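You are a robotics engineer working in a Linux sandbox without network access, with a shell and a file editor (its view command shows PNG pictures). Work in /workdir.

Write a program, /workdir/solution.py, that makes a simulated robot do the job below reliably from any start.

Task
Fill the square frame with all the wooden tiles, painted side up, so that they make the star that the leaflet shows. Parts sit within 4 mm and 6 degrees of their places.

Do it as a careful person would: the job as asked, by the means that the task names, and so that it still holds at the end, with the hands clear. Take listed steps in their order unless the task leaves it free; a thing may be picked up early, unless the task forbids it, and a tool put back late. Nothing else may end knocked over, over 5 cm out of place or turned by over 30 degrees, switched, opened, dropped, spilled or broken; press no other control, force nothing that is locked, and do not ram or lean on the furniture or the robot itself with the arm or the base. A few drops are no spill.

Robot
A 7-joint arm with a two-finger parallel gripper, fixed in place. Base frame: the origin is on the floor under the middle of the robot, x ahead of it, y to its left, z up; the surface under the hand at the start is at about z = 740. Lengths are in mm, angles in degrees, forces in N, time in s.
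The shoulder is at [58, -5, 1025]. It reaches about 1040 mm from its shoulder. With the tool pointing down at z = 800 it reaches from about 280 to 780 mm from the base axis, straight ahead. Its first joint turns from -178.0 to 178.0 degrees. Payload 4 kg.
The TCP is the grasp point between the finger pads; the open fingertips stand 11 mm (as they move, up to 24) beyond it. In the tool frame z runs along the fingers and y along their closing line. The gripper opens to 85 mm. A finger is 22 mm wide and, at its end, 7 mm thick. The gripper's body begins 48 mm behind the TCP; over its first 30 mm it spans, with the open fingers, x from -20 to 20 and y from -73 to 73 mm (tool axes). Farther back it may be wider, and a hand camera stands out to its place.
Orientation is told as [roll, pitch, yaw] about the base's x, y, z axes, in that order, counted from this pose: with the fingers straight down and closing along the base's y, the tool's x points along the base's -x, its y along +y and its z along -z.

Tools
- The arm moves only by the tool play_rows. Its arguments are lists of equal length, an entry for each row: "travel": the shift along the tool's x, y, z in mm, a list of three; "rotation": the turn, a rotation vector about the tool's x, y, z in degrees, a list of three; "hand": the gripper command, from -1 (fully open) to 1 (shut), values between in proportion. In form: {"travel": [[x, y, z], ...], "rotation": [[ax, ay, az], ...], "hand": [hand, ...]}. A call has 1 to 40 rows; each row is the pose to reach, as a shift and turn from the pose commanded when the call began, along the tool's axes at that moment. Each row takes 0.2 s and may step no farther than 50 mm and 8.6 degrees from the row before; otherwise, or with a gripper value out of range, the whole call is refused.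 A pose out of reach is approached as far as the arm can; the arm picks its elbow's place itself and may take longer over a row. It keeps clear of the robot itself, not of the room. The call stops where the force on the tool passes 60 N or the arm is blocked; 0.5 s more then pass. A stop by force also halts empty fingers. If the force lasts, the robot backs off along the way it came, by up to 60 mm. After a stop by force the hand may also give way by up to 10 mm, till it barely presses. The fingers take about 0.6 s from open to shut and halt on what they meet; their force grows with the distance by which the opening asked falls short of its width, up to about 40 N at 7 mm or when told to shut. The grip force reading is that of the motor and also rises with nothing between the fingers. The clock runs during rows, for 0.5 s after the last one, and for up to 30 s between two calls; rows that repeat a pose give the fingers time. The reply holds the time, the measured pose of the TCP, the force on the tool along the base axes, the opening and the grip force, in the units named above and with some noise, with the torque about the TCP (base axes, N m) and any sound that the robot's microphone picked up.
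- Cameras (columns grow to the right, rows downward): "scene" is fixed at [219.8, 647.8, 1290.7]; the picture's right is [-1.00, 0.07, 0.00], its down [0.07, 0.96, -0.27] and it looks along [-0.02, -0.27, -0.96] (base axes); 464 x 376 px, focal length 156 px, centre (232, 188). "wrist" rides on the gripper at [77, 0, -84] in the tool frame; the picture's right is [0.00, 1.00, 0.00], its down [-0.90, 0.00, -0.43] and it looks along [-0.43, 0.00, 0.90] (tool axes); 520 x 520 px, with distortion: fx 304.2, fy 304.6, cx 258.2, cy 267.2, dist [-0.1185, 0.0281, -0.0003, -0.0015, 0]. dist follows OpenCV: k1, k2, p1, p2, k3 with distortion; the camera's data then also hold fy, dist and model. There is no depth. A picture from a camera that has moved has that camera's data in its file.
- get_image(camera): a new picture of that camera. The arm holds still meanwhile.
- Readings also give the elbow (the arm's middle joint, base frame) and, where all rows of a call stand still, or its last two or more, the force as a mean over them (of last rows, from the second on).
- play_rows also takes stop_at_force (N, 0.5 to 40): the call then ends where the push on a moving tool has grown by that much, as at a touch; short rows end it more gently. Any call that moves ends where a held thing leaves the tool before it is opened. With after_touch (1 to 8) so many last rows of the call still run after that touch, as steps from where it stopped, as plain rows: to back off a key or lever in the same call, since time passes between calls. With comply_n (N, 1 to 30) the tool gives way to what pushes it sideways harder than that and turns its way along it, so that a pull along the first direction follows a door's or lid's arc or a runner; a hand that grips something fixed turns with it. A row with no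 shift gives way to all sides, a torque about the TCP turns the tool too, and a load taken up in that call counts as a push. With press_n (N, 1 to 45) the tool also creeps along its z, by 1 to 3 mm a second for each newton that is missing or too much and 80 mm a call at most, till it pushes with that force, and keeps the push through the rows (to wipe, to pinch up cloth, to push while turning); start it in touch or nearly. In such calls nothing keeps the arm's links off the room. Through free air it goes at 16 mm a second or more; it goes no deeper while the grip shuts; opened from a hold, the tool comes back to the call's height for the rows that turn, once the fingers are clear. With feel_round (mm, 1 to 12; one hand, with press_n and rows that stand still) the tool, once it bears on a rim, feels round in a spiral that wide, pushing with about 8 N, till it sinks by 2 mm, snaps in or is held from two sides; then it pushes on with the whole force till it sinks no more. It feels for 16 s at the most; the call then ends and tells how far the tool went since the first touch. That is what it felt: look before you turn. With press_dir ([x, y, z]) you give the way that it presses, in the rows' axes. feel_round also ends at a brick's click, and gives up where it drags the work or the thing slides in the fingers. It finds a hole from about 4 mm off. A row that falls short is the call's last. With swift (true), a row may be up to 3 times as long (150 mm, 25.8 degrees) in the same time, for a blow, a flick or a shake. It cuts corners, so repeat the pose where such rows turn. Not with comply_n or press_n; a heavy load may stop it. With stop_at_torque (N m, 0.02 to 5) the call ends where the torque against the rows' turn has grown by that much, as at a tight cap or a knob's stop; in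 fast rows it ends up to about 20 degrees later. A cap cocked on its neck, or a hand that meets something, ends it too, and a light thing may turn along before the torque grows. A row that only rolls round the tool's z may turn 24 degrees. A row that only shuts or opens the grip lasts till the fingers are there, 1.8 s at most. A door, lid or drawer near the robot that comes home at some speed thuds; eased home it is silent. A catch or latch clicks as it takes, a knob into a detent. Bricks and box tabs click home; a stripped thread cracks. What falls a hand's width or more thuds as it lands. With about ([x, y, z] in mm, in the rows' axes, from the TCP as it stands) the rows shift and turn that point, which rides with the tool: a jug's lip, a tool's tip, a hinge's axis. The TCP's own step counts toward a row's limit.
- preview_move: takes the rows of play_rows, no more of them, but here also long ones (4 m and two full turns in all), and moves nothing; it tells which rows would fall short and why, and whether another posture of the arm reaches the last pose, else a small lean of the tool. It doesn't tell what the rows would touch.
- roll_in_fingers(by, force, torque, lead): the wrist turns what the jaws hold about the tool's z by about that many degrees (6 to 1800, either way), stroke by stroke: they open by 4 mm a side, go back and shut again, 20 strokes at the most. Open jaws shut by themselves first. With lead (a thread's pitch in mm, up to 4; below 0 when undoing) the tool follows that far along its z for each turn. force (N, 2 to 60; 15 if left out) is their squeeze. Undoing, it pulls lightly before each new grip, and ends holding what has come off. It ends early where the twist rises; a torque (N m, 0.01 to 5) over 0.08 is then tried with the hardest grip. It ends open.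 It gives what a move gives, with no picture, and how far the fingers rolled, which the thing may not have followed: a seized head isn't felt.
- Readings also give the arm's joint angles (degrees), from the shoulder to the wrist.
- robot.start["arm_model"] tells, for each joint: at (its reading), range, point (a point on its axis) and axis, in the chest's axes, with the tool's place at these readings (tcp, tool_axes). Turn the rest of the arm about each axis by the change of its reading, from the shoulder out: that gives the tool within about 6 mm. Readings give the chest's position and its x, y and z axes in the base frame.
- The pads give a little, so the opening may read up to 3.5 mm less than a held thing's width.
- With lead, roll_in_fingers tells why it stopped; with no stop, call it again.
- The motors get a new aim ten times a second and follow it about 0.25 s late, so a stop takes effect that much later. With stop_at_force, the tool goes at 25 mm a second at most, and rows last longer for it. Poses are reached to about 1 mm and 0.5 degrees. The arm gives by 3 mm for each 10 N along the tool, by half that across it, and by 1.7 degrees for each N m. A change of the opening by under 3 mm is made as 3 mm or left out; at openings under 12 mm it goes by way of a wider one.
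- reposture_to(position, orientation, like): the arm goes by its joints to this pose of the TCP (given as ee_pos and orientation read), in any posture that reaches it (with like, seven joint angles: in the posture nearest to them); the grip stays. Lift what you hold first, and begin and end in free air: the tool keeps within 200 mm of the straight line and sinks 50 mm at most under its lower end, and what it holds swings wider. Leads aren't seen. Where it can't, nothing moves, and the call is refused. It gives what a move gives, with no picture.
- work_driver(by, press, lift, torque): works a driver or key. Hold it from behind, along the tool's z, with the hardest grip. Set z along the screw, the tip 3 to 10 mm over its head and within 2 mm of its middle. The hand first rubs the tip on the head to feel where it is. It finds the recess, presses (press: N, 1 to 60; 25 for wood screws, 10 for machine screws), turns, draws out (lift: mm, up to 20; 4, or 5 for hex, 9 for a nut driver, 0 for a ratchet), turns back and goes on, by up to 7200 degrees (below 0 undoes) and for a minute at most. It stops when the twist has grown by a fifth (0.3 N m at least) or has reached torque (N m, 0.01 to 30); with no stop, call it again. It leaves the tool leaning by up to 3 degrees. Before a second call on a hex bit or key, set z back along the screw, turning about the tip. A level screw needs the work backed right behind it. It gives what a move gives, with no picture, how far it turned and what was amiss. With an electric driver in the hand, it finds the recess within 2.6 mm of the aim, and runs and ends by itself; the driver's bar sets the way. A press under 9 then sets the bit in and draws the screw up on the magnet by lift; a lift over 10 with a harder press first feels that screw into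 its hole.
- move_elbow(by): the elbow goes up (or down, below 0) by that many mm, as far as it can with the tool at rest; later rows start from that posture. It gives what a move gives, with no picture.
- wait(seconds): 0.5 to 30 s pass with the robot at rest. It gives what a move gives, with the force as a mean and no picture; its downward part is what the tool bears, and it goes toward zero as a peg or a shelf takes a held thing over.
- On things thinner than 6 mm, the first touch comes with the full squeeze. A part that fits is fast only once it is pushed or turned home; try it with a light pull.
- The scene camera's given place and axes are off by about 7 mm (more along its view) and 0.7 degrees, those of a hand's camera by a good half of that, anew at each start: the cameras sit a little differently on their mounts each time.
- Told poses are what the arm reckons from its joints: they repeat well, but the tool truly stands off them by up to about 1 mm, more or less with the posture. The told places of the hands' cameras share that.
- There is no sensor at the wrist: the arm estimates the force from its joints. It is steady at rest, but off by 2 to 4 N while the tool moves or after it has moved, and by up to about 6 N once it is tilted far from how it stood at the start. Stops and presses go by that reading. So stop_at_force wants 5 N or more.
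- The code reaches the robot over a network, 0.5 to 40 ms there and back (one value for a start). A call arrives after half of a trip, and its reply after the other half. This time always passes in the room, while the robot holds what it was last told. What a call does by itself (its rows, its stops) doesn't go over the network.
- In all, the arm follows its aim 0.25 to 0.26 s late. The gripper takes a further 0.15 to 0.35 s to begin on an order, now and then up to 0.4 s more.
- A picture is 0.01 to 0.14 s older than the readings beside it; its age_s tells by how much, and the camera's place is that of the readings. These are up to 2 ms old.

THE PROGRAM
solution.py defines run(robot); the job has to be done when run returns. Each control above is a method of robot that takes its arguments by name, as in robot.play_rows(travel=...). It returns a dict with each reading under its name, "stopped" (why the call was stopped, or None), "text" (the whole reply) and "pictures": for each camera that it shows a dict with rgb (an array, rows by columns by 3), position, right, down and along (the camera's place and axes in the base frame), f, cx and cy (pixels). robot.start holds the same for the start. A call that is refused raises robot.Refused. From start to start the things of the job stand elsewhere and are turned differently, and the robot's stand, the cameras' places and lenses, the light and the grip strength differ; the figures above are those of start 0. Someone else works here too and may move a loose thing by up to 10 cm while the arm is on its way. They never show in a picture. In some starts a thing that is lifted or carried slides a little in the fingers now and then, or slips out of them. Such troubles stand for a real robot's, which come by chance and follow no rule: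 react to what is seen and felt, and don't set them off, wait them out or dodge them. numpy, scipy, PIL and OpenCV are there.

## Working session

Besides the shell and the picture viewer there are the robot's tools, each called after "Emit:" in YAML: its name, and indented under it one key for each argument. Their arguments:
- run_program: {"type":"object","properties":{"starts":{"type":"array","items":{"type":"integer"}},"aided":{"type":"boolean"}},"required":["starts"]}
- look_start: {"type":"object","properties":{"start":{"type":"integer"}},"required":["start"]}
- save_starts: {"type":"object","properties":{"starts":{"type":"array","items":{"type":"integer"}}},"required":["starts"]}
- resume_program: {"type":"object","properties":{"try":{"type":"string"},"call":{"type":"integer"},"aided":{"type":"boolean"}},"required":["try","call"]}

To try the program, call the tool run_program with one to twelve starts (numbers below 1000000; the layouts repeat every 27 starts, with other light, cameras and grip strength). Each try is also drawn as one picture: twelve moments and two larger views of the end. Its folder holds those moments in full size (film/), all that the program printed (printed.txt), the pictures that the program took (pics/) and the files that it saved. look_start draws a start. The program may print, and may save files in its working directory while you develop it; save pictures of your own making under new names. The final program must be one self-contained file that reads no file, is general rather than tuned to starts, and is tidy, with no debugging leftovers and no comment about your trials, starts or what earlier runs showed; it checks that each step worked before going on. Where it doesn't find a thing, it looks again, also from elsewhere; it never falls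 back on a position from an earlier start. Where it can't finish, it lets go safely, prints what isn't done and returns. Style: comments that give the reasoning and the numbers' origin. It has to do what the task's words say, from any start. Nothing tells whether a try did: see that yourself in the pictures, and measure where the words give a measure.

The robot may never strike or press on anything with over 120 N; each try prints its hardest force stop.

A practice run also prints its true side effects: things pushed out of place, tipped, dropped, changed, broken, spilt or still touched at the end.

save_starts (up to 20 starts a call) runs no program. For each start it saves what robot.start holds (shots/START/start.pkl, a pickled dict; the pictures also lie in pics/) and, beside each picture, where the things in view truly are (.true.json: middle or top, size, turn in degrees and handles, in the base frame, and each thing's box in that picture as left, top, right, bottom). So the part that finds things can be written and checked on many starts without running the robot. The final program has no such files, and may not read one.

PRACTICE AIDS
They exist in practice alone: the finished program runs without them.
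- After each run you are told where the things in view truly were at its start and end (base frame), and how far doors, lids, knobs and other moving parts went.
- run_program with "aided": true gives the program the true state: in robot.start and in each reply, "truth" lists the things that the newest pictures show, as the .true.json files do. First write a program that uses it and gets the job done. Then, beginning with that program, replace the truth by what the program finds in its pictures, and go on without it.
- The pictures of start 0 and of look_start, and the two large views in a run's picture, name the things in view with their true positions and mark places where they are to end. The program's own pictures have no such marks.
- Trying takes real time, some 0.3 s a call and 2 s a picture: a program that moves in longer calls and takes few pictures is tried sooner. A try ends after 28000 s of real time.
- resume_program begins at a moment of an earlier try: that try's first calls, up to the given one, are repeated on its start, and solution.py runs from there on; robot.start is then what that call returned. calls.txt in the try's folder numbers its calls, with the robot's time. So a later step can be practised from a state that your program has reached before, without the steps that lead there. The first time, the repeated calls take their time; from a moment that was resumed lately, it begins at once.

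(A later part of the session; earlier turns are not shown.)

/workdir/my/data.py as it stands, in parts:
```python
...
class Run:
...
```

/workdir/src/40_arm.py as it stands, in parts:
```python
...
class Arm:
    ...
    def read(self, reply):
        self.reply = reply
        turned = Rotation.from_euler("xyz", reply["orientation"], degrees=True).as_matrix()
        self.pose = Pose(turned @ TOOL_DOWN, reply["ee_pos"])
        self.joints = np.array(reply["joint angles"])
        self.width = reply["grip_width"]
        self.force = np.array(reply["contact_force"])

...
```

```bash
cd /workdir && grep -B5 -A4 "TROUBLE" runs/013_start3/log.txt runs/013_start1/log.txt -h | grep -v "frame share" | cut -c1-160; grep -B4 -A3 "TROUBLE" runs/011_start77/log.txt | cut -c1-160; python3 - <<'EOF'
exec(open('/workdir/my/data.py').read())
r=Run('013_start1')
for k in range(146,151):
    c=r.calls[k-1]; print(k,c[0],{a:c[2].get(a) for a in ('ee_pos','orientation','joint angles','stopped')}, c[2].get('text','')[:200] if k==149 else '')
EOF
```

```text
[158 319] EXP side whi tilt 0 -> 88 moved 3 fall 23 cost 0.8 [ 0.69 -0.4   0.6 ] steady 4.2 [-1.06  5.76 22.06] [ 0.01 -1.    0.  ]
[158 319] fetch: cost 3.1, of it release 0.8, fall 26 46.0 [ 0.28  0.   -0.96] [ 0.71 -0.    0.7 ]
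[161 328] take white triangle [236.7 486.3 772.1] tilt 88 cost 2.2 [ 0.28  0.   -0.96] 63.0
[161 328]   follow white 0.68 1.00 [-0.36  0.3  -0.02 -0.04 -0.03  0.25]
[164 334] width 37.6 46.0 36.1
[165 336] TROUBLE the fingers did not close on the white triangle as they should
[175 365] tile? white triangle [237. 491. 762.] 3 share 0.86 area 727 [238.1 497.7 772.5] 90
[181 376] tile? yellow diamond [217. 588. 762.] 3 share 0.97 area 1788 [218.4 584.2 766.5] 0
[181 376] fetch: cost 0.4, of it release 0.4, fall 1 46.0 [-0.18  0.25 -0.95] [-0.94  0.    0.33]
[184 387] take green square [632.6  67.  764. ] tilt 0 cost 0.0 [-0.18  0.25 -0.95] 63.0
--
[240 493] EXP side red tilt 0 -> 0 moved 5 fall 29 cost 0.9 [-0.69  0.4   0.6 ] steady 0.7 [ 1.81  0.51 27.12] [ 0.88  0.38 -0.29]
[240 493] fetch: cost 3.1, of it release 0.8, fall 27 46.0 [ 0.3   0.   -0.95] [ 0.71 -0.    0.7 ]
[242 499] take white triangle [238.1 497.7 772.5] tilt 90 cost 2.3 [ 0.3   0.   -0.95] 63.0
[242 499]   follow white 0.70 1.00 [ 0.13 -0.08 -0.02  0.07 -0.03  0.37]
[245 505] width 36.7 46.0 35.4
[246 508] TROUBLE the fingers did not close on the white triangle as they should
[254 522] tile? white triangle [237. 500. 762.] 3 share 0.82 area 699 [238.5 506.2 772. ] 90
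[254 522] fetch: cost 0.9, of it release 0.8, fall 26 32.526911934581186 [ 0.41 -0.   -0.91] [0.69 0.4  0.6 ]
[257 531] take yellow diamond [218.9 585.7 766.5] tilt 0 cost 0.1 [ 0.41 -0.   -0.91] 49.526911934581186
[257 531]   follow yello 0.94 1.00 [1.06 0.87 0.   0.   0.   0.32]
--
[296 606] EXP side red tilt 0 -> 0 moved 15 fall 28 cost 0.9 [0.69 0.4  0.6 ] steady 0.8 [-1.63  0.3  27.08] [-0.88  0.38 -0.29]
[296 606] fetch: cost 3.0, of it release 0.8, fall 13 46.0 [ 0.2  -0.   -0.98] [-0.91  0.    0.41]
[298 611] take white triangle [238.5 506.2 772. ] tilt 90 cost 2.1 [ 0.2  -0.   -0.98] 63.0
[298 611]   follow white 0.95 0.56 [ 0.08 -0.02  0.05  0.05  0.17  0.15]
[301 617] width 36.7 46.0 35.3
[302 619] TROUBLE the fingers did not close on the white triangle as they should
[310 633] tile? white triangle [238. 512. 762.] 3 share 0.82 area 690 [239.5 517.8 772.3] 90
[310 633] tile? white triangle [207. 467. 762.] 3 share 0.00 area -609 [235.9 458.1 748. ] 0
[310 633] tile? white triangle [368. 535. 762.] 3 share 0.00 area -85 [365.7 577.6 748. ] 180
[310 633] tile? white triangle [244. 442. 762.] 3 share 0.00 area -601 [235.4 458.  748. ] 0
--
[142 298] take green square [600.3 193.6 779.6] tilt 91 cost -0.2 [ 0.01  0.01 -1.  ] 63.0
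[142 298]   follow green 0.64 0.92 [ 0.21  0.42  0.04 -0.01 -0.08 -0.25]
[145 304] width 46.4 46.0 33.1
[148 306] held 0.44 0.45 [-0.55 -0.9  -0.01  0.    0.    0.03] [ 0.77 -0.33 -0.74  0.01  1.91 -0.  ]
[148 306] set down [347. 369. 771.] fall 42 cost 1.2 [ 0.74 -0.    0.67]
[149 310] TROUBLE the arm did not get there: out of reach
[151 311] held 0.63 0.54 [ 0.46  0.27 -0.01 -0.    0.   -0.08] [ 5.72 -0.   -4.07 -0.    3.7   0.01]
[151 311] trouble: no free spot for the green square
[156 323] skipped a view: no clear way to [608. 161. 865.]
[160 330] skipped a view: no clear way to [602. 196. 915.]
[207 380]   touched False [0.4 0.8 0.5]
[218 399] take white triangle [711.2  45.7 752.1] tilt 23 cost 1.3 [-0.04 -0.33 -0.94] 49.526911934581186
[218 399]   follow white 0.61 1.00 [ 2.04  0.69 -0.   -0.01 -0.01 -1.06]
[221 405] width 0.0 32.526911934581186 21.8
[222 406] TROUBLE: the fingers did not close on the white triangle as they should
[230 419] tile? white triangle [708.  37. 762.] 3 share 0.97 area 1131 [714.7  32.4 748. ] 0
[232 423] take white triangle [714.7  32.4 748. ] tilt 0 cost 0.0 [ 0. -0. -1.] 49.526911934581186
[232 423]   follow white 0.95 1.00 [ 0.06 -0.03  0.   -0.    0.    0.03]
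146 play_rows {'ee_pos': [601.7, 195.6, 818.2], 'orientation': [0.0, 0.5, -120.6], 'joint angles': [50.7, 64.7, 69.9, 77.5, 119.2, -77.8, -101.5], 'stopped': None} 
147 play_rows {'ee_pos': [601.1, 195.6, 838.1], 'orientation': [0.0, 0.5, -120.5], 'joint angles': [50.8, 63.1, 70.8, 76.6, 120.7, -79.5, -102.3], 'stopped': None} 
148 get_image {'ee_pos': None, 'orientation': None, 'joint angles': None, 'stopped': None} 
149 play_rows {'ee_pos': [384.4, 343.5, 838.6], 'orientation': [14.8, -38.7, -23.2], 'joint angles': [110.3, 50.8, 60.2, 123.4, 150.5, -8.8, -58.6], 'stopped': None} t: 310.5
ee_pos: [384.4, 343.5, 838.6]
orientation: [14.8, -38.7, -23.2]
contact_force: [-0.7, -0.4, 0.6]
wrist_torque: [-0.16, 0.01, 0.29]
grip_width: 46.4
grasp_force: 32.8
joint angles: [110.3, 50.
150 play_rows {'ee_pos': [384.4, 343.2, 840.0], 'orientation': [14.9, -38.7, -22.8], 'joint angles': [110.2, 50.3, 60.1, 123.7, 150.6, -8.3, -58.1], 'stopped': None} 
```

```bash
cd /workdir; cat build.sh; wc -l src/*; cat src/10_base.py src/20_shapes.py src/25_hand.py src/30_things.py
```

```text
#!/bin/bash
cd /workdir
cat src/*.py > solution.py
[ "$1" = final ] || cat my/harness.py >> solution.py
python3 -m pyflakes solution.py 2>/dev/null; python3 -c "import ast;ast.parse(open('/workdir/solution.py').read())"; wc -l solution.py
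  106 src/10_base.py
  106 src/20_shapes.py
   32 src/25_hand.py
  145 src/30_things.py
  160 src/40_arm.py
  204 src/50_view.py
  139 src/60_find.py
  280 src/65_tiles.py
  275 src/70_plan.py
  417 src/80_job.py
 1864 total
import functools
import itertools

import cv2
import numpy as np
from scipy.spatial.transform import Rotation

UP = np.array([0.0, 0.0, 1.0])
TOOL_DOWN = np.diag([-1.0, 1.0, -1.0])   # tool axes at orientation [0, 0, 0]


class Trouble(Exception):
    """A step did not work; the caller looks again and tries anew."""


def note(*words):
    """Progress line for whoever watches the job."""
    print(*words)


# ---------------------------------------------------------------- geometry

def unit(v):
    return v / np.linalg.norm(v, axis=-1, keepdims=True)


def turn(vector):
    """Rotation matrix of a rotation vector in degrees."""
    return cv2.Rodrigues(np.radians(np.asarray(vector, float)))[0]


def turn_vector(matrix):
    return Rotation.from_matrix(matrix).as_rotvec(degrees=True)


def spin(angle):
    return turn(UP * angle)


def heading(v):
    return np.degrees(np.arctan2(v[1], v[0]))


def along(angle):
    return np.array([np.cos(np.radians(angle)), np.sin(np.radians(angle)), 0.0])


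def wrap(angle, period=360.0):
    return (angle + period / 2) % period - period / 2


def angle_between(a, b):
    return np.degrees(np.arccos(np.clip(np.dot(a, b), -1.0, 1.0)))


def shortest_turn(a, b):
    """The least rotation that takes unit vector a to unit vector b."""
    axis = np.cross(a, b)
    if np.linalg.norm(axis) < 1e-9:
        axis = np.cross(a, [0.6, 0.0, 0.8])
    return turn(unit(axis) * angle_between(a, b))


class Pose:
    """A rigid placement: axes R (columns) and origin p."""

    def __init__(self, R=None, p=(0.0, 0.0, 0.0)):
        self.R = np.eye(3) if R is None else R
        self.p = np.array(p, float)

    def __matmul__(self, other):
        return Pose(self.R @ other.R, self.R @ other.p + self.p)

    def __call__(self, points):
        return np.asarray(points, float) @ self.R.T + self.p

    def inverse(self):
        return Pose(self.R.T, -self.R.T @ self.p)

    def local(self, points):
        return (np.asarray(points, float) - self.p) @ self.R

    def shifted(self, shift):
        return Pose(self.R, self.p + shift)

    def raised(self, height):
        return self.shifted(UP * height)

    def at_height(self, z):
        return self.raised(z - self.p[2])

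    def nudged(self, step):
        """Shifted by step[:3] and turned about its origin by step[3:] (outer axes)."""
        return Pose(turn(step[3:]) @ self.R, self.p + step[:3])

    def step_to(self, other):
        return np.r_[other.p - self.p, turn_vector(other.R @ self.R.T)]

    @property
    def yaw(self):
        return heading(self.R[:, 0])


def stack(poses):
    """Poses as arrays of axes and of origins."""
    return np.array([pose.R for pose in poses]).reshape(-1, 3, 3), np.array([pose.p for pose in poses]).reshape(-1, 3)


# ------------------------------------------------------------------ shapes

class Prism:
    """A convex outline (counter-clockwise) drawn out along z, about its middle.
    A bevel round the bottom counts for its looks only, not for the room it takes."""

    def __init__(self, outline, height, bevel=0.0):
        self.outline = np.array(outline, float)
        self.height, self.bevel = height, bevel
        n = len(self.outline)
        self.corners = np.vstack([np.c_[self.outline, np.full(n, z)] for z in (height / 2, -height / 2)])
        sides = np.roll(self.outline, -1, 0) - self.outline
        # Faces: top, bottom, then the sides; each runs counter-clockwise seen from outside.
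        self.normals = np.vstack([UP, -UP, unit(np.c_[sides[:, 1], -sides[:, 0], np.zeros(n)])])
        self.faces = [list(range(n)), list(range(2 * n - 1, n - 1, -1))]
        self.faces += [[i, n + i, n + (i + 1) % n, (i + 1) % n] for i in range(n)]
        self.offsets = np.array([self.corners[f[0]] @ m for f, m in zip(self.faces, self.normals)])
        owner = {(a, b): k for k, f in enumerate(self.faces) for a, b in zip(f, f[1:] + f[:1])}
        self.edges = [(a, b, k, owner[b, a]) for (a, b), k in owner.items()]
        # The corners as the bevel leaves them: top, underside, and the bevel's upper edge.
        this, last = self.normals[2:], np.roll(self.normals[2:], 1, axis=0)
        outward = (this + last) / (1.0 + (this * last).sum(axis=1, keepdims=True))
        self.blunt = np.vstack([self.corners[:n], self.corners[n:] - bevel * outward, self.corners[n:] + bevel * UP])
        self.radius = np.linalg.norm(self.corners, axis=1).max()
        self.ways = np.unique(np.vstack([UP, [along(heading(side).round(3) % 180.0) for side in sides]]), axis=0)
        self.wires = np.vstack([np.linspace(self.corners[a], self.corners[b], 12) for a, b, _, _ in self.edges if a < b])

    def distance(self, points):
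        """Distance of local points outside the nearest face plane (below 0 inside)."""
        return (points @ self.normals.T - self.offsets).max(axis=-1)

    def outline_distance(self, points):
        """The same, seen along z."""
        return (points @ self.normals[2:].T - self.offsets[2:]).max(axis=-1)

    def blocks(self, eye, points, grow=0.0):
        """Which sight lines from eye to the local points pass through the prism."""
        slope = (points - eye) @ self.normals.T
        cut = (self.offsets + grow - self.normals @ eye) / np.where(np.abs(slope) < 1e-9, 1e-9, slope)
        enter = np.where(slope < 0, cut, 0.0).max(axis=1)
        leave = np.where(slope >= 0, cut, 1.0).min(axis=1)
        return enter < np.minimum(leave, 1.0)


def box(x, y, z):
    return Prism(np.array([(1, -1), (1, 1), (-1, 1), (-1, -1)]) * [x / 2, y / 2], z)


def hull(points):
    """The convex outline of points in the plane, counter-clockwise, true to 4 mm."""
    outline = cv2.convexHull(np.float32(points[:, :2]), clockwise=False)
    return cv2.approxPolyDP(outline, 4.0, True)[:, 0]


class Body:
    """A prism somewhere in the room."""

    def __init__(self, shape, pose):
        self.shape, self.pose = shape, pose

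    @property
    def corners(self):
        return self.pose(self.shape.corners)

    def distance(self, points):
        return self.shape.distance(self.pose.local(points))

    def blocks(self, eye, points, grow=0.0):
        return self.shape.blocks(self.pose.local(eye), self.pose.local(points), grow)

    def gaps(self, shape, R, p):
        """How far another prism stands off this body at each of many poses, or a
        little less: the widest gap along any axis that can separate two convex solids."""
        R, p = self.pose.R.T @ R, self.pose.local(p)
        back = R.transpose(0, 2, 1)
        crossed = np.cross((shape.ways @ back)[:, :, None], self.shape.ways).reshape(len(p), -1, 3)
        size = np.linalg.norm(crossed, axis=2, keepdims=True)
        axes = np.concatenate([np.where(size > 1e-3, crossed / np.maximum(size, 1e-3), UP), shape.normals @ back,
                               np.tile(self.shape.normals, (len(p), 1, 1))], axis=1)
        own, other = axes @ self.shape.corners.T, axes @ (R @ shape.corners.T + p[..., None])
        return np.maximum(own.min(axis=2) - other.max(axis=2), other.min(axis=2) - own.max(axis=2)).max(axis=1)

    def segments(self, view):
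        """The edges that face the camera, as (start, end, direction into their face)."""
        shape, corners = self.shape, self.corners
        eye = self.pose.local(view.camera.p)
        facing = (shape.normals @ eye - shape.offsets) / np.linalg.norm(eye)
        # A face that shows as a sliver of a few pixels has edges that can't be told apart.
        breadth = facing * shape.height * view.focal[0] / np.linalg.norm(eye)
        sliver = (breadth > 0.5) & (breadth < 3.0)
        found = []
        for a, b, face, other in shape.edges:
            if facing[face] > max(facing[other], 0.0) and not sliver[face] and not sliver[other]:
                inward = np.cross(self.pose.R @ shape.normals[face], unit(corners[b] - corners[a]))
                bevel = shape.bevel * (1 in (face, other))
                cut = bevel * self.pose.R @ shape.normals[face if facing[face] + facing[other] > 0 else other]
                found.append((corners[a] - cut, corners[b] - cut, inward))
        return found


def block(x, y, z):
    """A box from its spans along the three axes."""
    low, high = np.sort([x, y, z], axis=1).T
    return Body(box(*(high - low)), Pose(p=(low + high) / 2))


# -------------------------------------------------------------------- hand

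PARTS_IN_VIEW = 10   # the first so many of hand_parts can show in a wrist picture
# Each part's margin: the farther from the fingertips, the less well it is known.
HAND_MARGINS = [0.0] * 2 + [0.5, 1.0, 2.0] * 2 + [3.0, 3.0, 5.0, 5.0, 5.0, 8.0]


def finger_tip(width):
    """How far the fingertips stand beyond the TCP: 11 mm open, 24 mm shut. They
    swing on 57 mm links that stand upright at an opening of 11 mm."""
    return 24.0 - 57.2 + np.sqrt(57.2 ** 2 - (width / 2 - 5.5) ** 2)


@functools.lru_cache(maxsize=None)
def hand_parts(width):
    """Boxes round the hand in the tool's axes, from the robot's description and its
    pictures: pads, finger links, body, camera, the wrist's modules and the wrist."""
    half, tip = width / 2, finger_tip(width)
    parts = [block((-11, 11), (s * half, s * (half + 7.5)), (tip - 38, tip)) for s in (1, -1)]
    for s in (1, -1):
        parts.append(block((-12, 12), (s * (half + 3), s * (half + 15)), (tip - 45, tip - 20)))
        parts.append(block((-15, 15), (s * (half + 1), s * (half + 31)), (tip - 65, tip - 38)))
        parts.append(block((-20, 20), (s * 10, s * min(half + 44, 73)), (-50, tip - 48)))
    parts.append(block((-20, 20), (-73, 73), (-85, -48)))
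    parts.append(block((-32, 32), (-42, 42), (-100, -55)))
    parts.append(block((-54, 46), (-40, 40), (-145, -92)))
    parts.append(block((68, 100), (-17, 17), (-116, -83)))
    parts.append(block((38, 76), (-48, 48), (-160, -125)))
    parts.append(block((-46, 46), (-46, 46), (-350, -140)))
    return parts


# --------------------------------------------------------- things of the job
# Sizes are those of the kit. Where the things stand is found in the pictures.

TABLE = 740.0
SIDE = 46.0                               # every tile is built on this edge
LEG = SIDE / np.sqrt(2.0)                 # width of a diamond, height of a triangle
LONG, SHORT = SIDE * along(22.5)[:2]      # half diagonals of a diamond
BEVEL = 2.4                               # round a tile's underside; it leads the tile into its slot
FLOOR, RIM = 7.5, 8.0                     # frame: floor over the table, rim over the floor
INNER, OUTER = 80.5, 102.0                # frame: half widths
BOARD = box(280.0, 220.0, 16.0)           # the two boards that the tiles start on
LEAFLET = Prism([(-120.0, 0.0), (120.0, 0.0), (0.0, 266.0)], 420.0)   # a folded stand


class Kind:
    """A sort of tile. Its origin is its centre of mass and its z the painted side.
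    grips: (middle, closing direction, width, demerit); demerit 0 is fit for laying."""

    def __init__(self, name, outline, height, period, grips):
        self.name, self.shape, self.height, self.period = name, Prism(outline, height, BEVEL), height, period
        self.grips = [(np.array([x, y, 0.0]), along(angle), width, demerit) for x, y, angle, width, demerit in grips]
        self.grips.append((np.zeros(3), UP, height, 1.0))


DIAMOND = [(LONG, 0), (0, SHORT), (-LONG, 0), (0, -SHORT)]
DIAMOND_GRIPS = [(0, 0, 67.5, LEG, 0), (0, 0, -67.5, LEG, 0)]
SQUARE = Kind("green square", box(SIDE, SIDE, 1).outline, 16.0, 90, [(0, 0, 0, SIDE, 0), (0, 0, 90, SIDE, 0)])
# A triangle is best held between its long side and its apex. Along a short side,
# or from tip to tip, it holds by friction only, which does for fetching it.
TRIANGLE = Kind("white triangle", [(2 * LEG / 3, 0), (-LEG / 3, LEG), (-LEG / 3, -LEG)], 16.0, 360,
                [(LEG / 6, 0, 0, LEG, 0), (LEG / 6 - 2, LEG / 2 - 2, -45, SIDE, 2.0),
                 (LEG / 6 - 2, 2 - LEG / 2, 45, SIDE, 2.0), (2 - LEG / 3, 0, 90, 2 * LEG, 3.0)])
YELLOW = Kind("yellow diamond", DIAMOND, 21.0, 180, DIAMOND_GRIPS)
RED = Kind("red diamond", DIAMOND, 27.0, 180, DIAMOND_GRIPS)
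KINDS = (SQUARE, TRIANGLE, YELLOW, RED)   # in the order of the leaflet's steps


class Tile(Body):
    def __init__(self, kind, pose):
        super().__init__(kind.shape, pose)
        self.kind = kind
        self.examined = False   # from close by and from several sides, since it last moved
        self.mishaps = 0        # failed tries to take or lay it
        self.crowds = False     # it lies in its place, but leaves a neighbour too little room

    @property
    def tilt(self):
        return angle_between(self.pose.R[:, 2], UP)

    @property
    def flat(self):
        """Level, and painted side up."""
        return self.tilt < 2.0


class Frame:
    """The square frame; its origin is the middle of its floor."""

    PARTS = [block((-OUTER, OUTER), (-OUTER, OUTER), (-FLOOR, 0))] + [
        block(*[(s * INNER, s * OUTER), (-OUTER, OUTER)][::order], (0, RIM)) for s in (1, -1) for order in (1, -1)]

    def __init__(self, pose):
        self.pose = pose

    @property
    def bodies(self):
        return [Body(part.shape, self.pose @ part.pose) for part in self.PARTS]

    def segments(self, view):
        """The rim's upper edges; the lower ones lie in shadow. Being chamfered, they show
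        a little below its top, unless the outer chamfer is itself out of sight."""
        found, eye = [], self.pose.local(view.camera.p)
        for k in range(4):
            u, v = along(90.0 * k), along(90.0 * k + 90.0)
            outer = (OUTER, RIM - 2.0) if eye @ (u + UP) > OUTER + RIM else (OUTER - 2.5, RIM + 0.5)
            for (half, z), inward in ((outer, -u), ((INNER, RIM - 0.9), u)):
                found.append((*self.pose([(u + s * v) * half + z * UP for s in (-1, 1)]), self.pose.R @ inward))
        return found


def star():
    """The 16 places in the frame's axes, as the leaflet shows them: (kind, pose, outward).
    Squares fill the corners and triangles the middles of the walls; seen from above,
    each triangle has a red diamond to its counter-clockwise side and a yellow one to the other.
    The frame is 4 mm wider than the star; outward shares that out among the joints."""
    wall = SIDE + LEG
    for kind, angle, radius, yaw, outward in (
            (SQUARE, 45.0, SIDE + LEG, 0.0, 2.0), (TRIANGLE, 0.0, wall - LEG / 3, 180.0, 1.5),
            (YELLOW, -22.5, LONG, -22.5, 1.2), (RED, 22.5, LONG, 22.5, 1.0)):
        for quarter in (0.0, 90.0, 180.0, 270.0):
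            way = along(angle + quarter)
            yield kind, Pose(spin(yaw + quarter), way * radius + UP * kind.height / 2), way * outward


class Room:
    """All that is known to stand on the table."""

    def __init__(self, frame):
        self.frame, self.table, self.leaflet, self.boards, self.tiles = frame, None, None, [], []
        self.bounds = None   # the hand keeps within these

    @property
    def bases(self):
        return self.boards + self.frame.bodies

    @property
    def bodies(self):
        return self.bases + self.tiles + ([self.leaflet] if self.leaflet else [])

    @property
    def framed(self):
        """The tiles that lie in the frame."""
        return [tile for tile in self.tiles if np.abs(self.frame.pose.local(tile.pose.p)[:2]).max() < INNER]

    def tiles_within(self, point, reach):
        return [tile for tile in self.tiles if np.linalg.norm((tile.pose.p - point)[:2]) < reach]

    def near(self, point, reach):
        return [body for body in self.bodies if body.distance(point) < reach]

    def levels(self, point, reach):
        """The heights of the table and of the boards and frame within reach of a point."""
        return np.array([TABLE] + [body.corners[0, 2] for body in self.bases
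                                   if body.distance(np.r_[point[:2], body.pose.p[2]]) < reach])

    def clearance(self, R, p, width, held=None, ignore=None, enough=12.0):
        """At many tool poses, the room that the hand and a held tile have to spare."""
        least = np.full(len(p), enough)
        bodies = [(body, body.corners[:, 2].max(), 8.0 * (body is self.leaflet)) for body in self.bodies if body is not ignore]
        for part, margin in zip(hand_parts(round(width)) + [held] * bool(held), HAND_MARGINS + [0.0]):
            part_R, part_p = R @ part.pose.R, p + R @ part.pose.p
            corners = part.shape.corners @ part_R.transpose(0, 2, 1) + part_p[:, None]
            low = corners[..., 2].min(axis=1)
            least = np.minimum(least, low - TABLE - margin)
            if self.bounds:
                least = np.minimum(least, -self.bounds.distance(corners).max(axis=1) - margin)
            for body, top, extra in bodies:
                rough = np.maximum(body.distance(part_p) - part.shape.radius, low - top)
                close = np.flatnonzero((rough - margin - extra < least) & (least > -3.0))
                if len(close):
                    gaps = body.gaps(part.shape, part_R[close], part_p[close])
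                    least[close] = np.minimum(least[close], gaps - margin - extra)
        return least
```

```bash
cd /workdir; cat src/40_arm.py src/50_view.py
```

```text
# --------------------------------------------------------------------- arm

class Arm:
    """Absolute moves on top of play_rows, which only knows relative rows."""

    REACH = 718.0        # shoulder to wrist: 735 stretched, less a margin for a bent elbow
    HAND = 309.5         # wrist centre to TCP, from the arm model
    ROLL_LIMIT = 168.0   # the last joint ends at 175

    def __init__(self, robot):
        self.robot = robot
        model = robot.start["arm_model"]
        chest = Pose(np.array(robot.start["chest axes"]).T, robot.start["chest position"])
        self.rest = np.array(model["at"])
        self.points = chest(model["point"])
        self.axes = unit(np.array(model["axis"]) @ chest.R.T)
        self.limits = np.array(model["range"])
        self.shoulder = np.r_[self.points[0, :2], self.points[1, 2]]
        self.read(robot.start)
        self.rest_pose = self.aim = self.pose
        self.opening = 85.0

    def read(self, reply):
        self.reply = reply
        turned = Rotation.from_euler("xyz", reply["orientation"], degrees=True).as_matrix()
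        self.pose = Pose(turned @ TOOL_DOWN, reply["ee_pos"])
        self.joints = np.array(reply["joint angles"])
        self.width = reply["grip_width"]
        self.force = np.array(reply["contact_force"])

    def call(self, control, **arguments):
        try:
            self.read(control(**arguments))
        except self.robot.Refused as refusal:
            raise Trouble("a move was refused: %s" % refusal) from refusal

    def azimuth(self, p):
        return heading((p - self.shoulder).T)

    def spare_reach(self, R, p):
        """How much farther from the shoulder the wrist centre could be, at one tool pose or many."""
        return self.REACH - np.linalg.norm(p - self.HAND * R[..., 2] - self.shoulder, axis=-1)

    def awkward(self, R, p):
        """0 where the last joint is well inside its range, rising to 1 at its ends,
        which it meets when the camera points toward the robot."""
        side = heading(-R[..., 0].T) - self.azimuth(p)
        return np.clip(1.0 - np.abs(wrap(side - 15.0)) / 70.0, 0.0, 1.0)

    def forward(self, joints):
        """Tool pose and Jacobian (mm and degrees, per degree) at these joint angles."""
        chain, points, axes = Pose(), [], []
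        for point, axis, angle in zip(self.points, self.axes, joints - self.rest):
            points.append(chain(point))
            axes.append(chain.R @ axis)
            R = turn(axis * angle)
            chain = chain @ Pose(R, point - R @ point)
        pose = chain @ self.rest_pose
        axes = np.array(axes)
        return pose, np.hstack([np.radians(np.cross(axes, pose.p - points)), axes]).T

    def excess(self, joints):
        """By how many degrees a joint is too near its end."""
        return np.maximum(self.limits[:, 0] - joints, joints - self.limits[:, 1]).max() + 175.0 - self.ROLL_LIMIT

    def follow(self, joints, poses):
        """Joint angles after following the poses with least motion, as the robot
        does, and their worst excess on the way."""
        weight, excess = np.array([0.2, 0.2, 0.2, 1.0, 1.0, 1.0]), -np.inf
        for goal in poses:
            for _ in range(2):
                pose, J = self.forward(joints)
                J = J * weight[:, None]
                error = pose.step_to(goal) * weight
                joints = joints + J.T @ np.linalg.solve(J @ J.T + 1e-3 * np.eye(6), error)
            excess = max(excess, self.excess(joints))
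        return joints, excess

    @staticmethod
    def line(start, goal, laps=0, step=40.0, sweep=8.0):
        """Poses on the straight way to goal. The tool's z swings over directly,
        while the roll about it takes the short way plus so many full turns."""
        swing = shortest_turn(start.R[:, 2], goal.R[:, 2])
        roll = heading(((swing @ start.R).T @ goal.R)[:, 0]) + 360.0 * laps
        swing = turn_vector(swing)
        count = max(np.linalg.norm(goal.p - start.p) / step,
                    np.hypot(np.linalg.norm(swing), roll) / sweep, 1.0)
        parts = np.linspace(0.0, 1.0, int(np.ceil(count)) + 1)[1:]
        return [Pose(turn(swing * a) @ start.R @ spin(roll * a), start.p + (goal.p - start.p) * a)
                for a in parts]

    def legs(self, start, joints, stops):
        """The straight legs (from, to, laps) through the stops, each rolling the way
        that keeps the last joint in range, and the joints at the end. None if there is none."""
        legs = []
        for goal in stops:
            end, excess = self.follow(joints, self.line(start, goal, 0, 80.0, 20.0))
            laps = int(np.sign(end[6])) if abs(end[6]) > self.ROLL_LIMIT else 0
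            if laps:
                end, excess = self.follow(joints, self.line(start, goal, laps, 80.0, 20.0))
            if excess > max(self.excess(joints), 0.0) + 0.5 or self.spare_reach(goal.R, goal.p) < -3.0:
                return None, joints
            legs.append((start, goal, laps))
            start, joints = goal, end
        return legs, joints

    def play(self, poses, **options):
        """Run through the poses; False if the arm was stopped or fell short."""
        while poses:
            # A call has 40 rows at most; 20 rows of 8 degrees also stay below half a turn.
            far = any(np.trace(self.aim.R.T @ q.R) < -0.9 for q in poses[:40])
            count = 20 if far else 40
            part, poses = poses[:count], poses[count:]
            rows = [self.aim.inverse() @ q for q in part]
            self.call(self.robot.play_rows, travel=[row.p.tolist() for row in rows],
                      rotation=[turn_vector(row.R).tolist() for row in rows],
                      hand=[1.0 - self.opening / 42.5] * len(rows), **options)
            if self.reply["stopped"] or "out of reach" in self.reply["text"]:
                self.aim = self.pose     # the robot then counts from where it got to
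                return False
            self.aim = Pose(Rotation.from_matrix(part[-1].R).as_matrix(), part[-1].p)
        return True

    def travel(self, legs):
        """Move along legs in free air, or raise Trouble. A repeated row keeps each corner sharp."""
        poses = [pose for start, goal, laps in legs for pose in self.line(start, goal, laps) + [goal]]
        if not self.play(poses):
            raise Trouble("the arm did not get there: %s" % (self.reply["stopped"] or "out of reach"))
        # The joints stick by some 0.5 mm at random; only a lasting error is a drift of the aim.
        self.aim = self.aim.nudged(0.3 * self.aim.step_to(self.pose))

    def creep(self, *stops, step=5.0, force=8.0):
        """Move slowly through the stops; False if the hand meets something on the way."""
        poses = [pose for start, goal in zip((self.aim,) + stops, stops) for pose in self.line(start, goal, 0, step, step)]
        return self.play(poses + poses[-1:], stop_at_force=force)

    def unwind(self):
        """Up, and by the joints back to the first posture, where no straight move leads there."""
        self.play(self.line(self.aim, self.aim.at_height(max(self.aim.p[2], self.rest_pose.p[2]))))
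        start = self.robot.start
        self.call(self.robot.reposture_to, position=start["ee_pos"], orientation=start["orientation"], like=start["joint angles"])
        self.aim = self.pose

    def set_opening(self, opening):
        if opening != self.opening:
            self.opening = opening
            self.play([self.aim])

    def view_pose(self, target, height, side, back=0.0):
        """Tool over the target, with the camera turned by side from pointing at the robot
        and drawn back by back; it leans in from the robot's side where it would not reach upright."""
        azimuth = self.azimuth(target)
        for lean in range(0, 50, 2):
            R = turn(along(azimuth - 90.0) * lean) @ spin(azimuth + side) @ TOOL_DOWN
            pose = Pose(R, target + R @ [back, 0.0, -height])
            if self.spare_reach(pose.R, pose.p) > 15.0:
                break
        return pose


# ---------------------------------------------------------------- pictures

class Camera:
    """What is learnt about a camera during the job. It is shared by that
    camera's pictures, so that older ones gain from a later calibration."""

    def __init__(self):
        self.fix = Pose()          # from the told place of the camera to the true one
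        self.table = np.zeros(3)   # how the table looks to it, as View.logs


class View:
    """A picture with the camera's place and, for the wrist camera, the hand's state."""

    def __init__(self, picture, known, tool=None, width=0.0):
        self.rgb = picture["rgb"]
        self.size = np.array(self.rgb.shape[1::-1])
        self.focal = np.array([picture["f"], picture.get("fy", picture["f"])])
        self.centre = np.array([picture["cx"], picture["cy"]])
        self.dist = np.array(picture.get("dist", np.zeros(5)), float)
        axes = np.array([picture["right"], picture["down"], picture["along"]]).T
        self.told = Pose(Rotation.from_matrix(axes).as_matrix(), picture["position"])
        self.known, self.tool = known, tool
        self.held = []        # the tile in the hand, if any
        self.colours = None   # see colour_maps
        self.fingers = [Body(part.shape, tool @ part.pose) for part in hand_parts(width)[:PARTS_IN_VIEW]] if tool else []
        # Wood grain and shadows are mostly lightness, so lightness counts half.
        self.lab = cv2.cvtColor(self.rgb.astype(np.float32) / 255, cv2.COLOR_RGB2Lab) * np.float32([0.5, 1, 1])
        # In logarithms, shade is the same shift in all channels and a colour cast a fixed one.
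        self.logs = np.log(cv2.GaussianBlur(self.rgb.astype(np.float32), (0, 0), 0.8) + 4.0)

    @property
    def camera(self):
        return self.told @ self.known.fix

    def project(self, points):
        """Pixels of points; those behind or far beside the camera land off the picture."""
        local = self.camera.local(points)
        xy = local[..., :2] / np.maximum(local[..., 2:], 1e-3)
        x, y = xy[..., 0], xy[..., 1]
        k1, k2, p1, p2, k3 = self.dist
        r2 = np.minimum(x * x + y * y, 2.5)
        gain = 1 + r2 * (k1 + r2 * (k2 + r2 * k3))
        skew = np.stack([2 * p1 * x * y + p2 * (r2 + 2 * x * x), p1 * (r2 + 2 * y * y) + 2 * p2 * x * y], -1)
        return np.clip((xy * gain[..., None] + skew * (r2 < 2.5)[..., None]) * self.focal + self.centre, -2e4, 2e4)

    def on_level(self, pixels, z):
        """Where the sight lines through the pixels meet the height z."""
        matrix = np.array([[self.focal[0], 0, self.centre[0]], [0, self.focal[1], self.centre[1]], [0, 0, 1]])
        xy = cv2.undistortPointsIter(np.array(pixels, float).reshape(-1, 1, 2), matrix, self.dist, None, None,
                                     (cv2.TERM_CRITERIA_COUNT, 12, 0))[:, 0]
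        rays, eye = unit(np.c_[xy, np.ones(len(xy))]) @ self.camera.R.T, self.camera.p
        return eye + rays * ((z - eye[2]) / np.minimum(rays[:, 2:], -0.05))

    def inside(self, pixels, border=2.0):
        return ((pixels >= border) & (pixels <= self.size - 1 - border)).all(axis=-1)

    @staticmethod
    def sample(image, pixels):
        grid = np.float32(pixels).reshape(len(pixels), -1, 2)
        values = cv2.remap(image, grid, None, cv2.INTER_LINEAR, borderMode=cv2.BORDER_REPLICATE)
        return values.reshape(pixels.shape[:-1] + image.shape[2:])

    def hidden(self, points, bodies=()):
        """Which points are off the picture, or behind the fingers or the bodies."""
        out, eye = ~self.inside(self.project(points)), self.camera.p
        for body in bodies:
            out |= body.blocks(eye, points, 0.3)
        for finger in self.fingers:
            out |= finger.blocks(eye, points, 1.0)
        return out

    def cover(self, bodies, grow=0):
        """Mask of the pixels that the bodies take up, widened by grow pixels."""
        mask = np.zeros(self.rgb.shape[:2], np.uint8)
        for body in bodies:
            points = body.pose(body.shape.wires)
            points = points[self.camera.local(points)[:, 2] > 5.0]
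            if len(points) > 2:
                cv2.fillConvexPoly(mask, cv2.convexHull(np.int32(self.project(points) * 4 + 0.5)), 1, cv2.LINE_8, 2)
        return cv2.dilate(mask, np.ones((2 * grow + 1,) * 2, np.uint8)) > 0

    def tones(self):
        """Redness, blueness and lightness of each pixel, counted from the table's."""
        red, green, blue = np.moveaxis(self.logs - np.float32(self.known.table), -1, 0)
        return red - green, blue - green, green


class Edges:
    """Sample points on edges, each with the way along its edge and into its face."""

    def __init__(self, segments, view, others=()):
        rows = [np.zeros((0, 9))]
        for start, end, inward in segments:
            length = np.linalg.norm(end - start)
            count = int(np.clip(length / 2.5, 4, 45))
            # Corners are left out: there the search would meet the next edge.
            points = start + unit(end - start) * np.linspace(2.5, length - 2.5, count)[:, None]
            rows.append(np.c_[points, np.tile(np.r_[unit(end - start), inward], (count, 1))])
        rows = np.vstack(rows)
        self.view = view
        self.points, self.ways, self.inward = np.split(rows[~view.hidden(rows[:, :3], others)], 3, axis=1)

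    def measure(self, reach):
        """Search reach pixels to both sides of each sample for the step away from
        its face's colour. Gives the step's offset (pixels, outward), a weight from
        its contrast, and how the sample's own offset changes as it moves in the room."""
        view, points = self.view, self.points
        if not len(points):
            return np.zeros(0), np.zeros(0), np.zeros((0, 3))
        pixels, *beside = view.project(points + np.vstack([np.zeros(3), 0.1 * np.eye(3)])[:, None])
        slopes = np.stack(beside - pixels, -1) / 0.1
        way = unit(np.einsum("nij,nj->ni", slopes, self.ways))
        out = way[:, ::-1] * [1, -1]
        out *= -np.sign(np.einsum("ni,nij,nj->n", out, slopes, self.inward))[:, None]
        steps = np.arange(-reach - 2.0, reach + 2.01, 0.5)
        line = pixels[:, None] + steps[:, None] * out[:, None]
        profile = np.mean([view.sample(view.lab, line + k * way[:, None]) for k in (-2, -1, 0, 1, 2)], axis=0)
        change = profile[:, 2:] - profile[:, :-2]
        rise = np.linalg.norm(change, axis=2)
        if reach <= 4:
            # Near the answer the face's own colour is known: a step back toward it is another edge.
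            away = profile[:, 2:] - profile[:, :3].mean(axis=1, keepdims=True)
            rise = np.where(np.einsum("nsc,nsc->ns", change, away) > 0, rise, 0.0)
        steps = steps[1:-1]
        peak = (rise[:, 1:-1] >= rise[:, :-2]) & (rise[:, 1:-1] > rise[:, 2:])
        merit = np.sqrt(rise[:, 1:-1]) * peak * np.exp(-(steps[1:-1] / (reach + 1.0)) ** 2)
        best, n = merit.argmax(axis=1) + 1, np.arange(len(points))
        before, top, after = (rise[n, best + k] for k in (-1, 0, 1))
        offset = steps[best] + 0.25 * (before - after) / np.minimum(before - 2 * top + after, -1e-6)
        weight = np.clip((top - 1.0) / 4.0, 0.0, 1.0) * (merit.max(axis=1) > 0)
        weight *= view.inside(line[:, 0]) & view.inside(line[:, -1])
        return np.where(weight > 0, offset, 0.0), weight, np.einsum("ni,nij->nj", out, slopes)


def twist_rows(points, slopes, centre):
    """How the offsets change as a body shifts (mm) and turns about centre (degrees)."""
    return np.c_[slopes, np.radians(np.cross(points - centre, slopes))]


def robust_solve(rows, offsets, weights, reach, give, pull):
    """Least squares that lets go of outliers. give is how far each unknown may be
    expected to stray from pull; edges are good to 0.7 pixels. Also tells which
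    share of the samples then lies on an edge, to a pixel or (from close by) 0.7 mm."""
    step, scale = np.zeros(rows.shape[1]), max(reach / 4.0, 0.5)
    stiff = 1.0 / np.asarray(give, float) ** 2
    for widen in (3.0, 2.0, 1.0, 1.0):
        w = weights / (1 + ((offsets - rows @ step) / (scale * widen)) ** 2) ** 2 / 0.7 ** 2
        step = np.linalg.solve(rows.T @ (rows * w[:, None]) + np.diag(stiff), rows.T @ (w * offsets) + stiff * pull)
    on_edge = np.abs(offsets - rows @ step) < np.maximum(1.0, 0.7 * np.linalg.norm(rows[:, :3], axis=1))
    return step, np.sum(on_edge & (weights > 0.1)) / (len(rows) + 5.0)


# How far a fit may move a thing: mm along and degrees about x, y and z.
FLAT = np.array([10.0, 10.0, 1e-3, 1e-3, 1e-3, 10.0])
FREE = np.array([10.0, 10.0, 10.0, 10.0, 10.0, 10.0])


def fit(things, views, give, others=(), reaches=(6, 4, 3, 2, 2), axes=np.eye(3)):
    """Move the things, as one, onto their edges in the views. give counts along the
    given axes. Returns the share of their visible edges that the pictures bear out."""
    basis, total = np.kron(np.eye(2), axes), np.zeros(6)
    for reach in reaches:
        centre, samples = things[0].pose.p, []
        for view in views:
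            for thing in things:
                edges = Edges(thing.segments(view), view, [body for body in others if body is not thing])
                offsets, weights, slopes = edges.measure(reach)
                samples.append(np.c_[twist_rows(edges.points, slopes, centre) @ basis, offsets, weights])
        samples = np.vstack(samples)
        step, share = robust_solve(samples[:, :6], samples[:, 6], samples[:, 7], reach, give, -total)
        total += step
        motion = Pose(p=centre).nudged(basis @ step) @ Pose(p=-centre)
        for thing in things:
            thing.pose = motion @ thing.pose
    return share


def calibrate(frame, views):
    """Find the wrist camera's true place on the hand, and the frame's place, from
    views of the frame from all round. Each view may be off a little by itself, as
    the arm's reckoning depends on its posture. Returns the share of edges borne out."""
    known, count = views[0].known, len(views)
    give = np.r_[[4.0] * 3, [1.0] * 3, 20.0, 20.0, 10.0, np.tile([0.08] * 3 + [0.008] * 3, count)]
    total = np.zeros(len(give))
    for reach in (14, 14, 8, 4, 3, 2, 2):
        samples = []
        for i, view in enumerate(views):
            edges = Edges(frame.segments(view), view)
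            offsets, weights, slopes = edges.measure(reach)
            camera = -twist_rows(edges.points, slopes, view.camera.p)
            samples.append(np.c_[camera @ np.kron(np.eye(2), view.told.R),
                                 twist_rows(edges.points, slopes, frame.pose.p)[:, [0, 1, 5]],
                                 np.kron(np.eye(count)[i], camera), offsets, weights])
        samples = np.vstack(samples)
        step, share = robust_solve(samples[:, :-2], samples[:, -2], samples[:, -1], reach, give, -total)
        total += step
        known.fix = known.fix.nudged(step[:6])
        frame.pose = frame.pose.nudged(np.r_[step[6:8], 0, 0, 0, step[8]])
        for view, own in zip(views, step[9:].reshape(-1, 6)):
            view.told = view.told.nudged(own)
    return share
```

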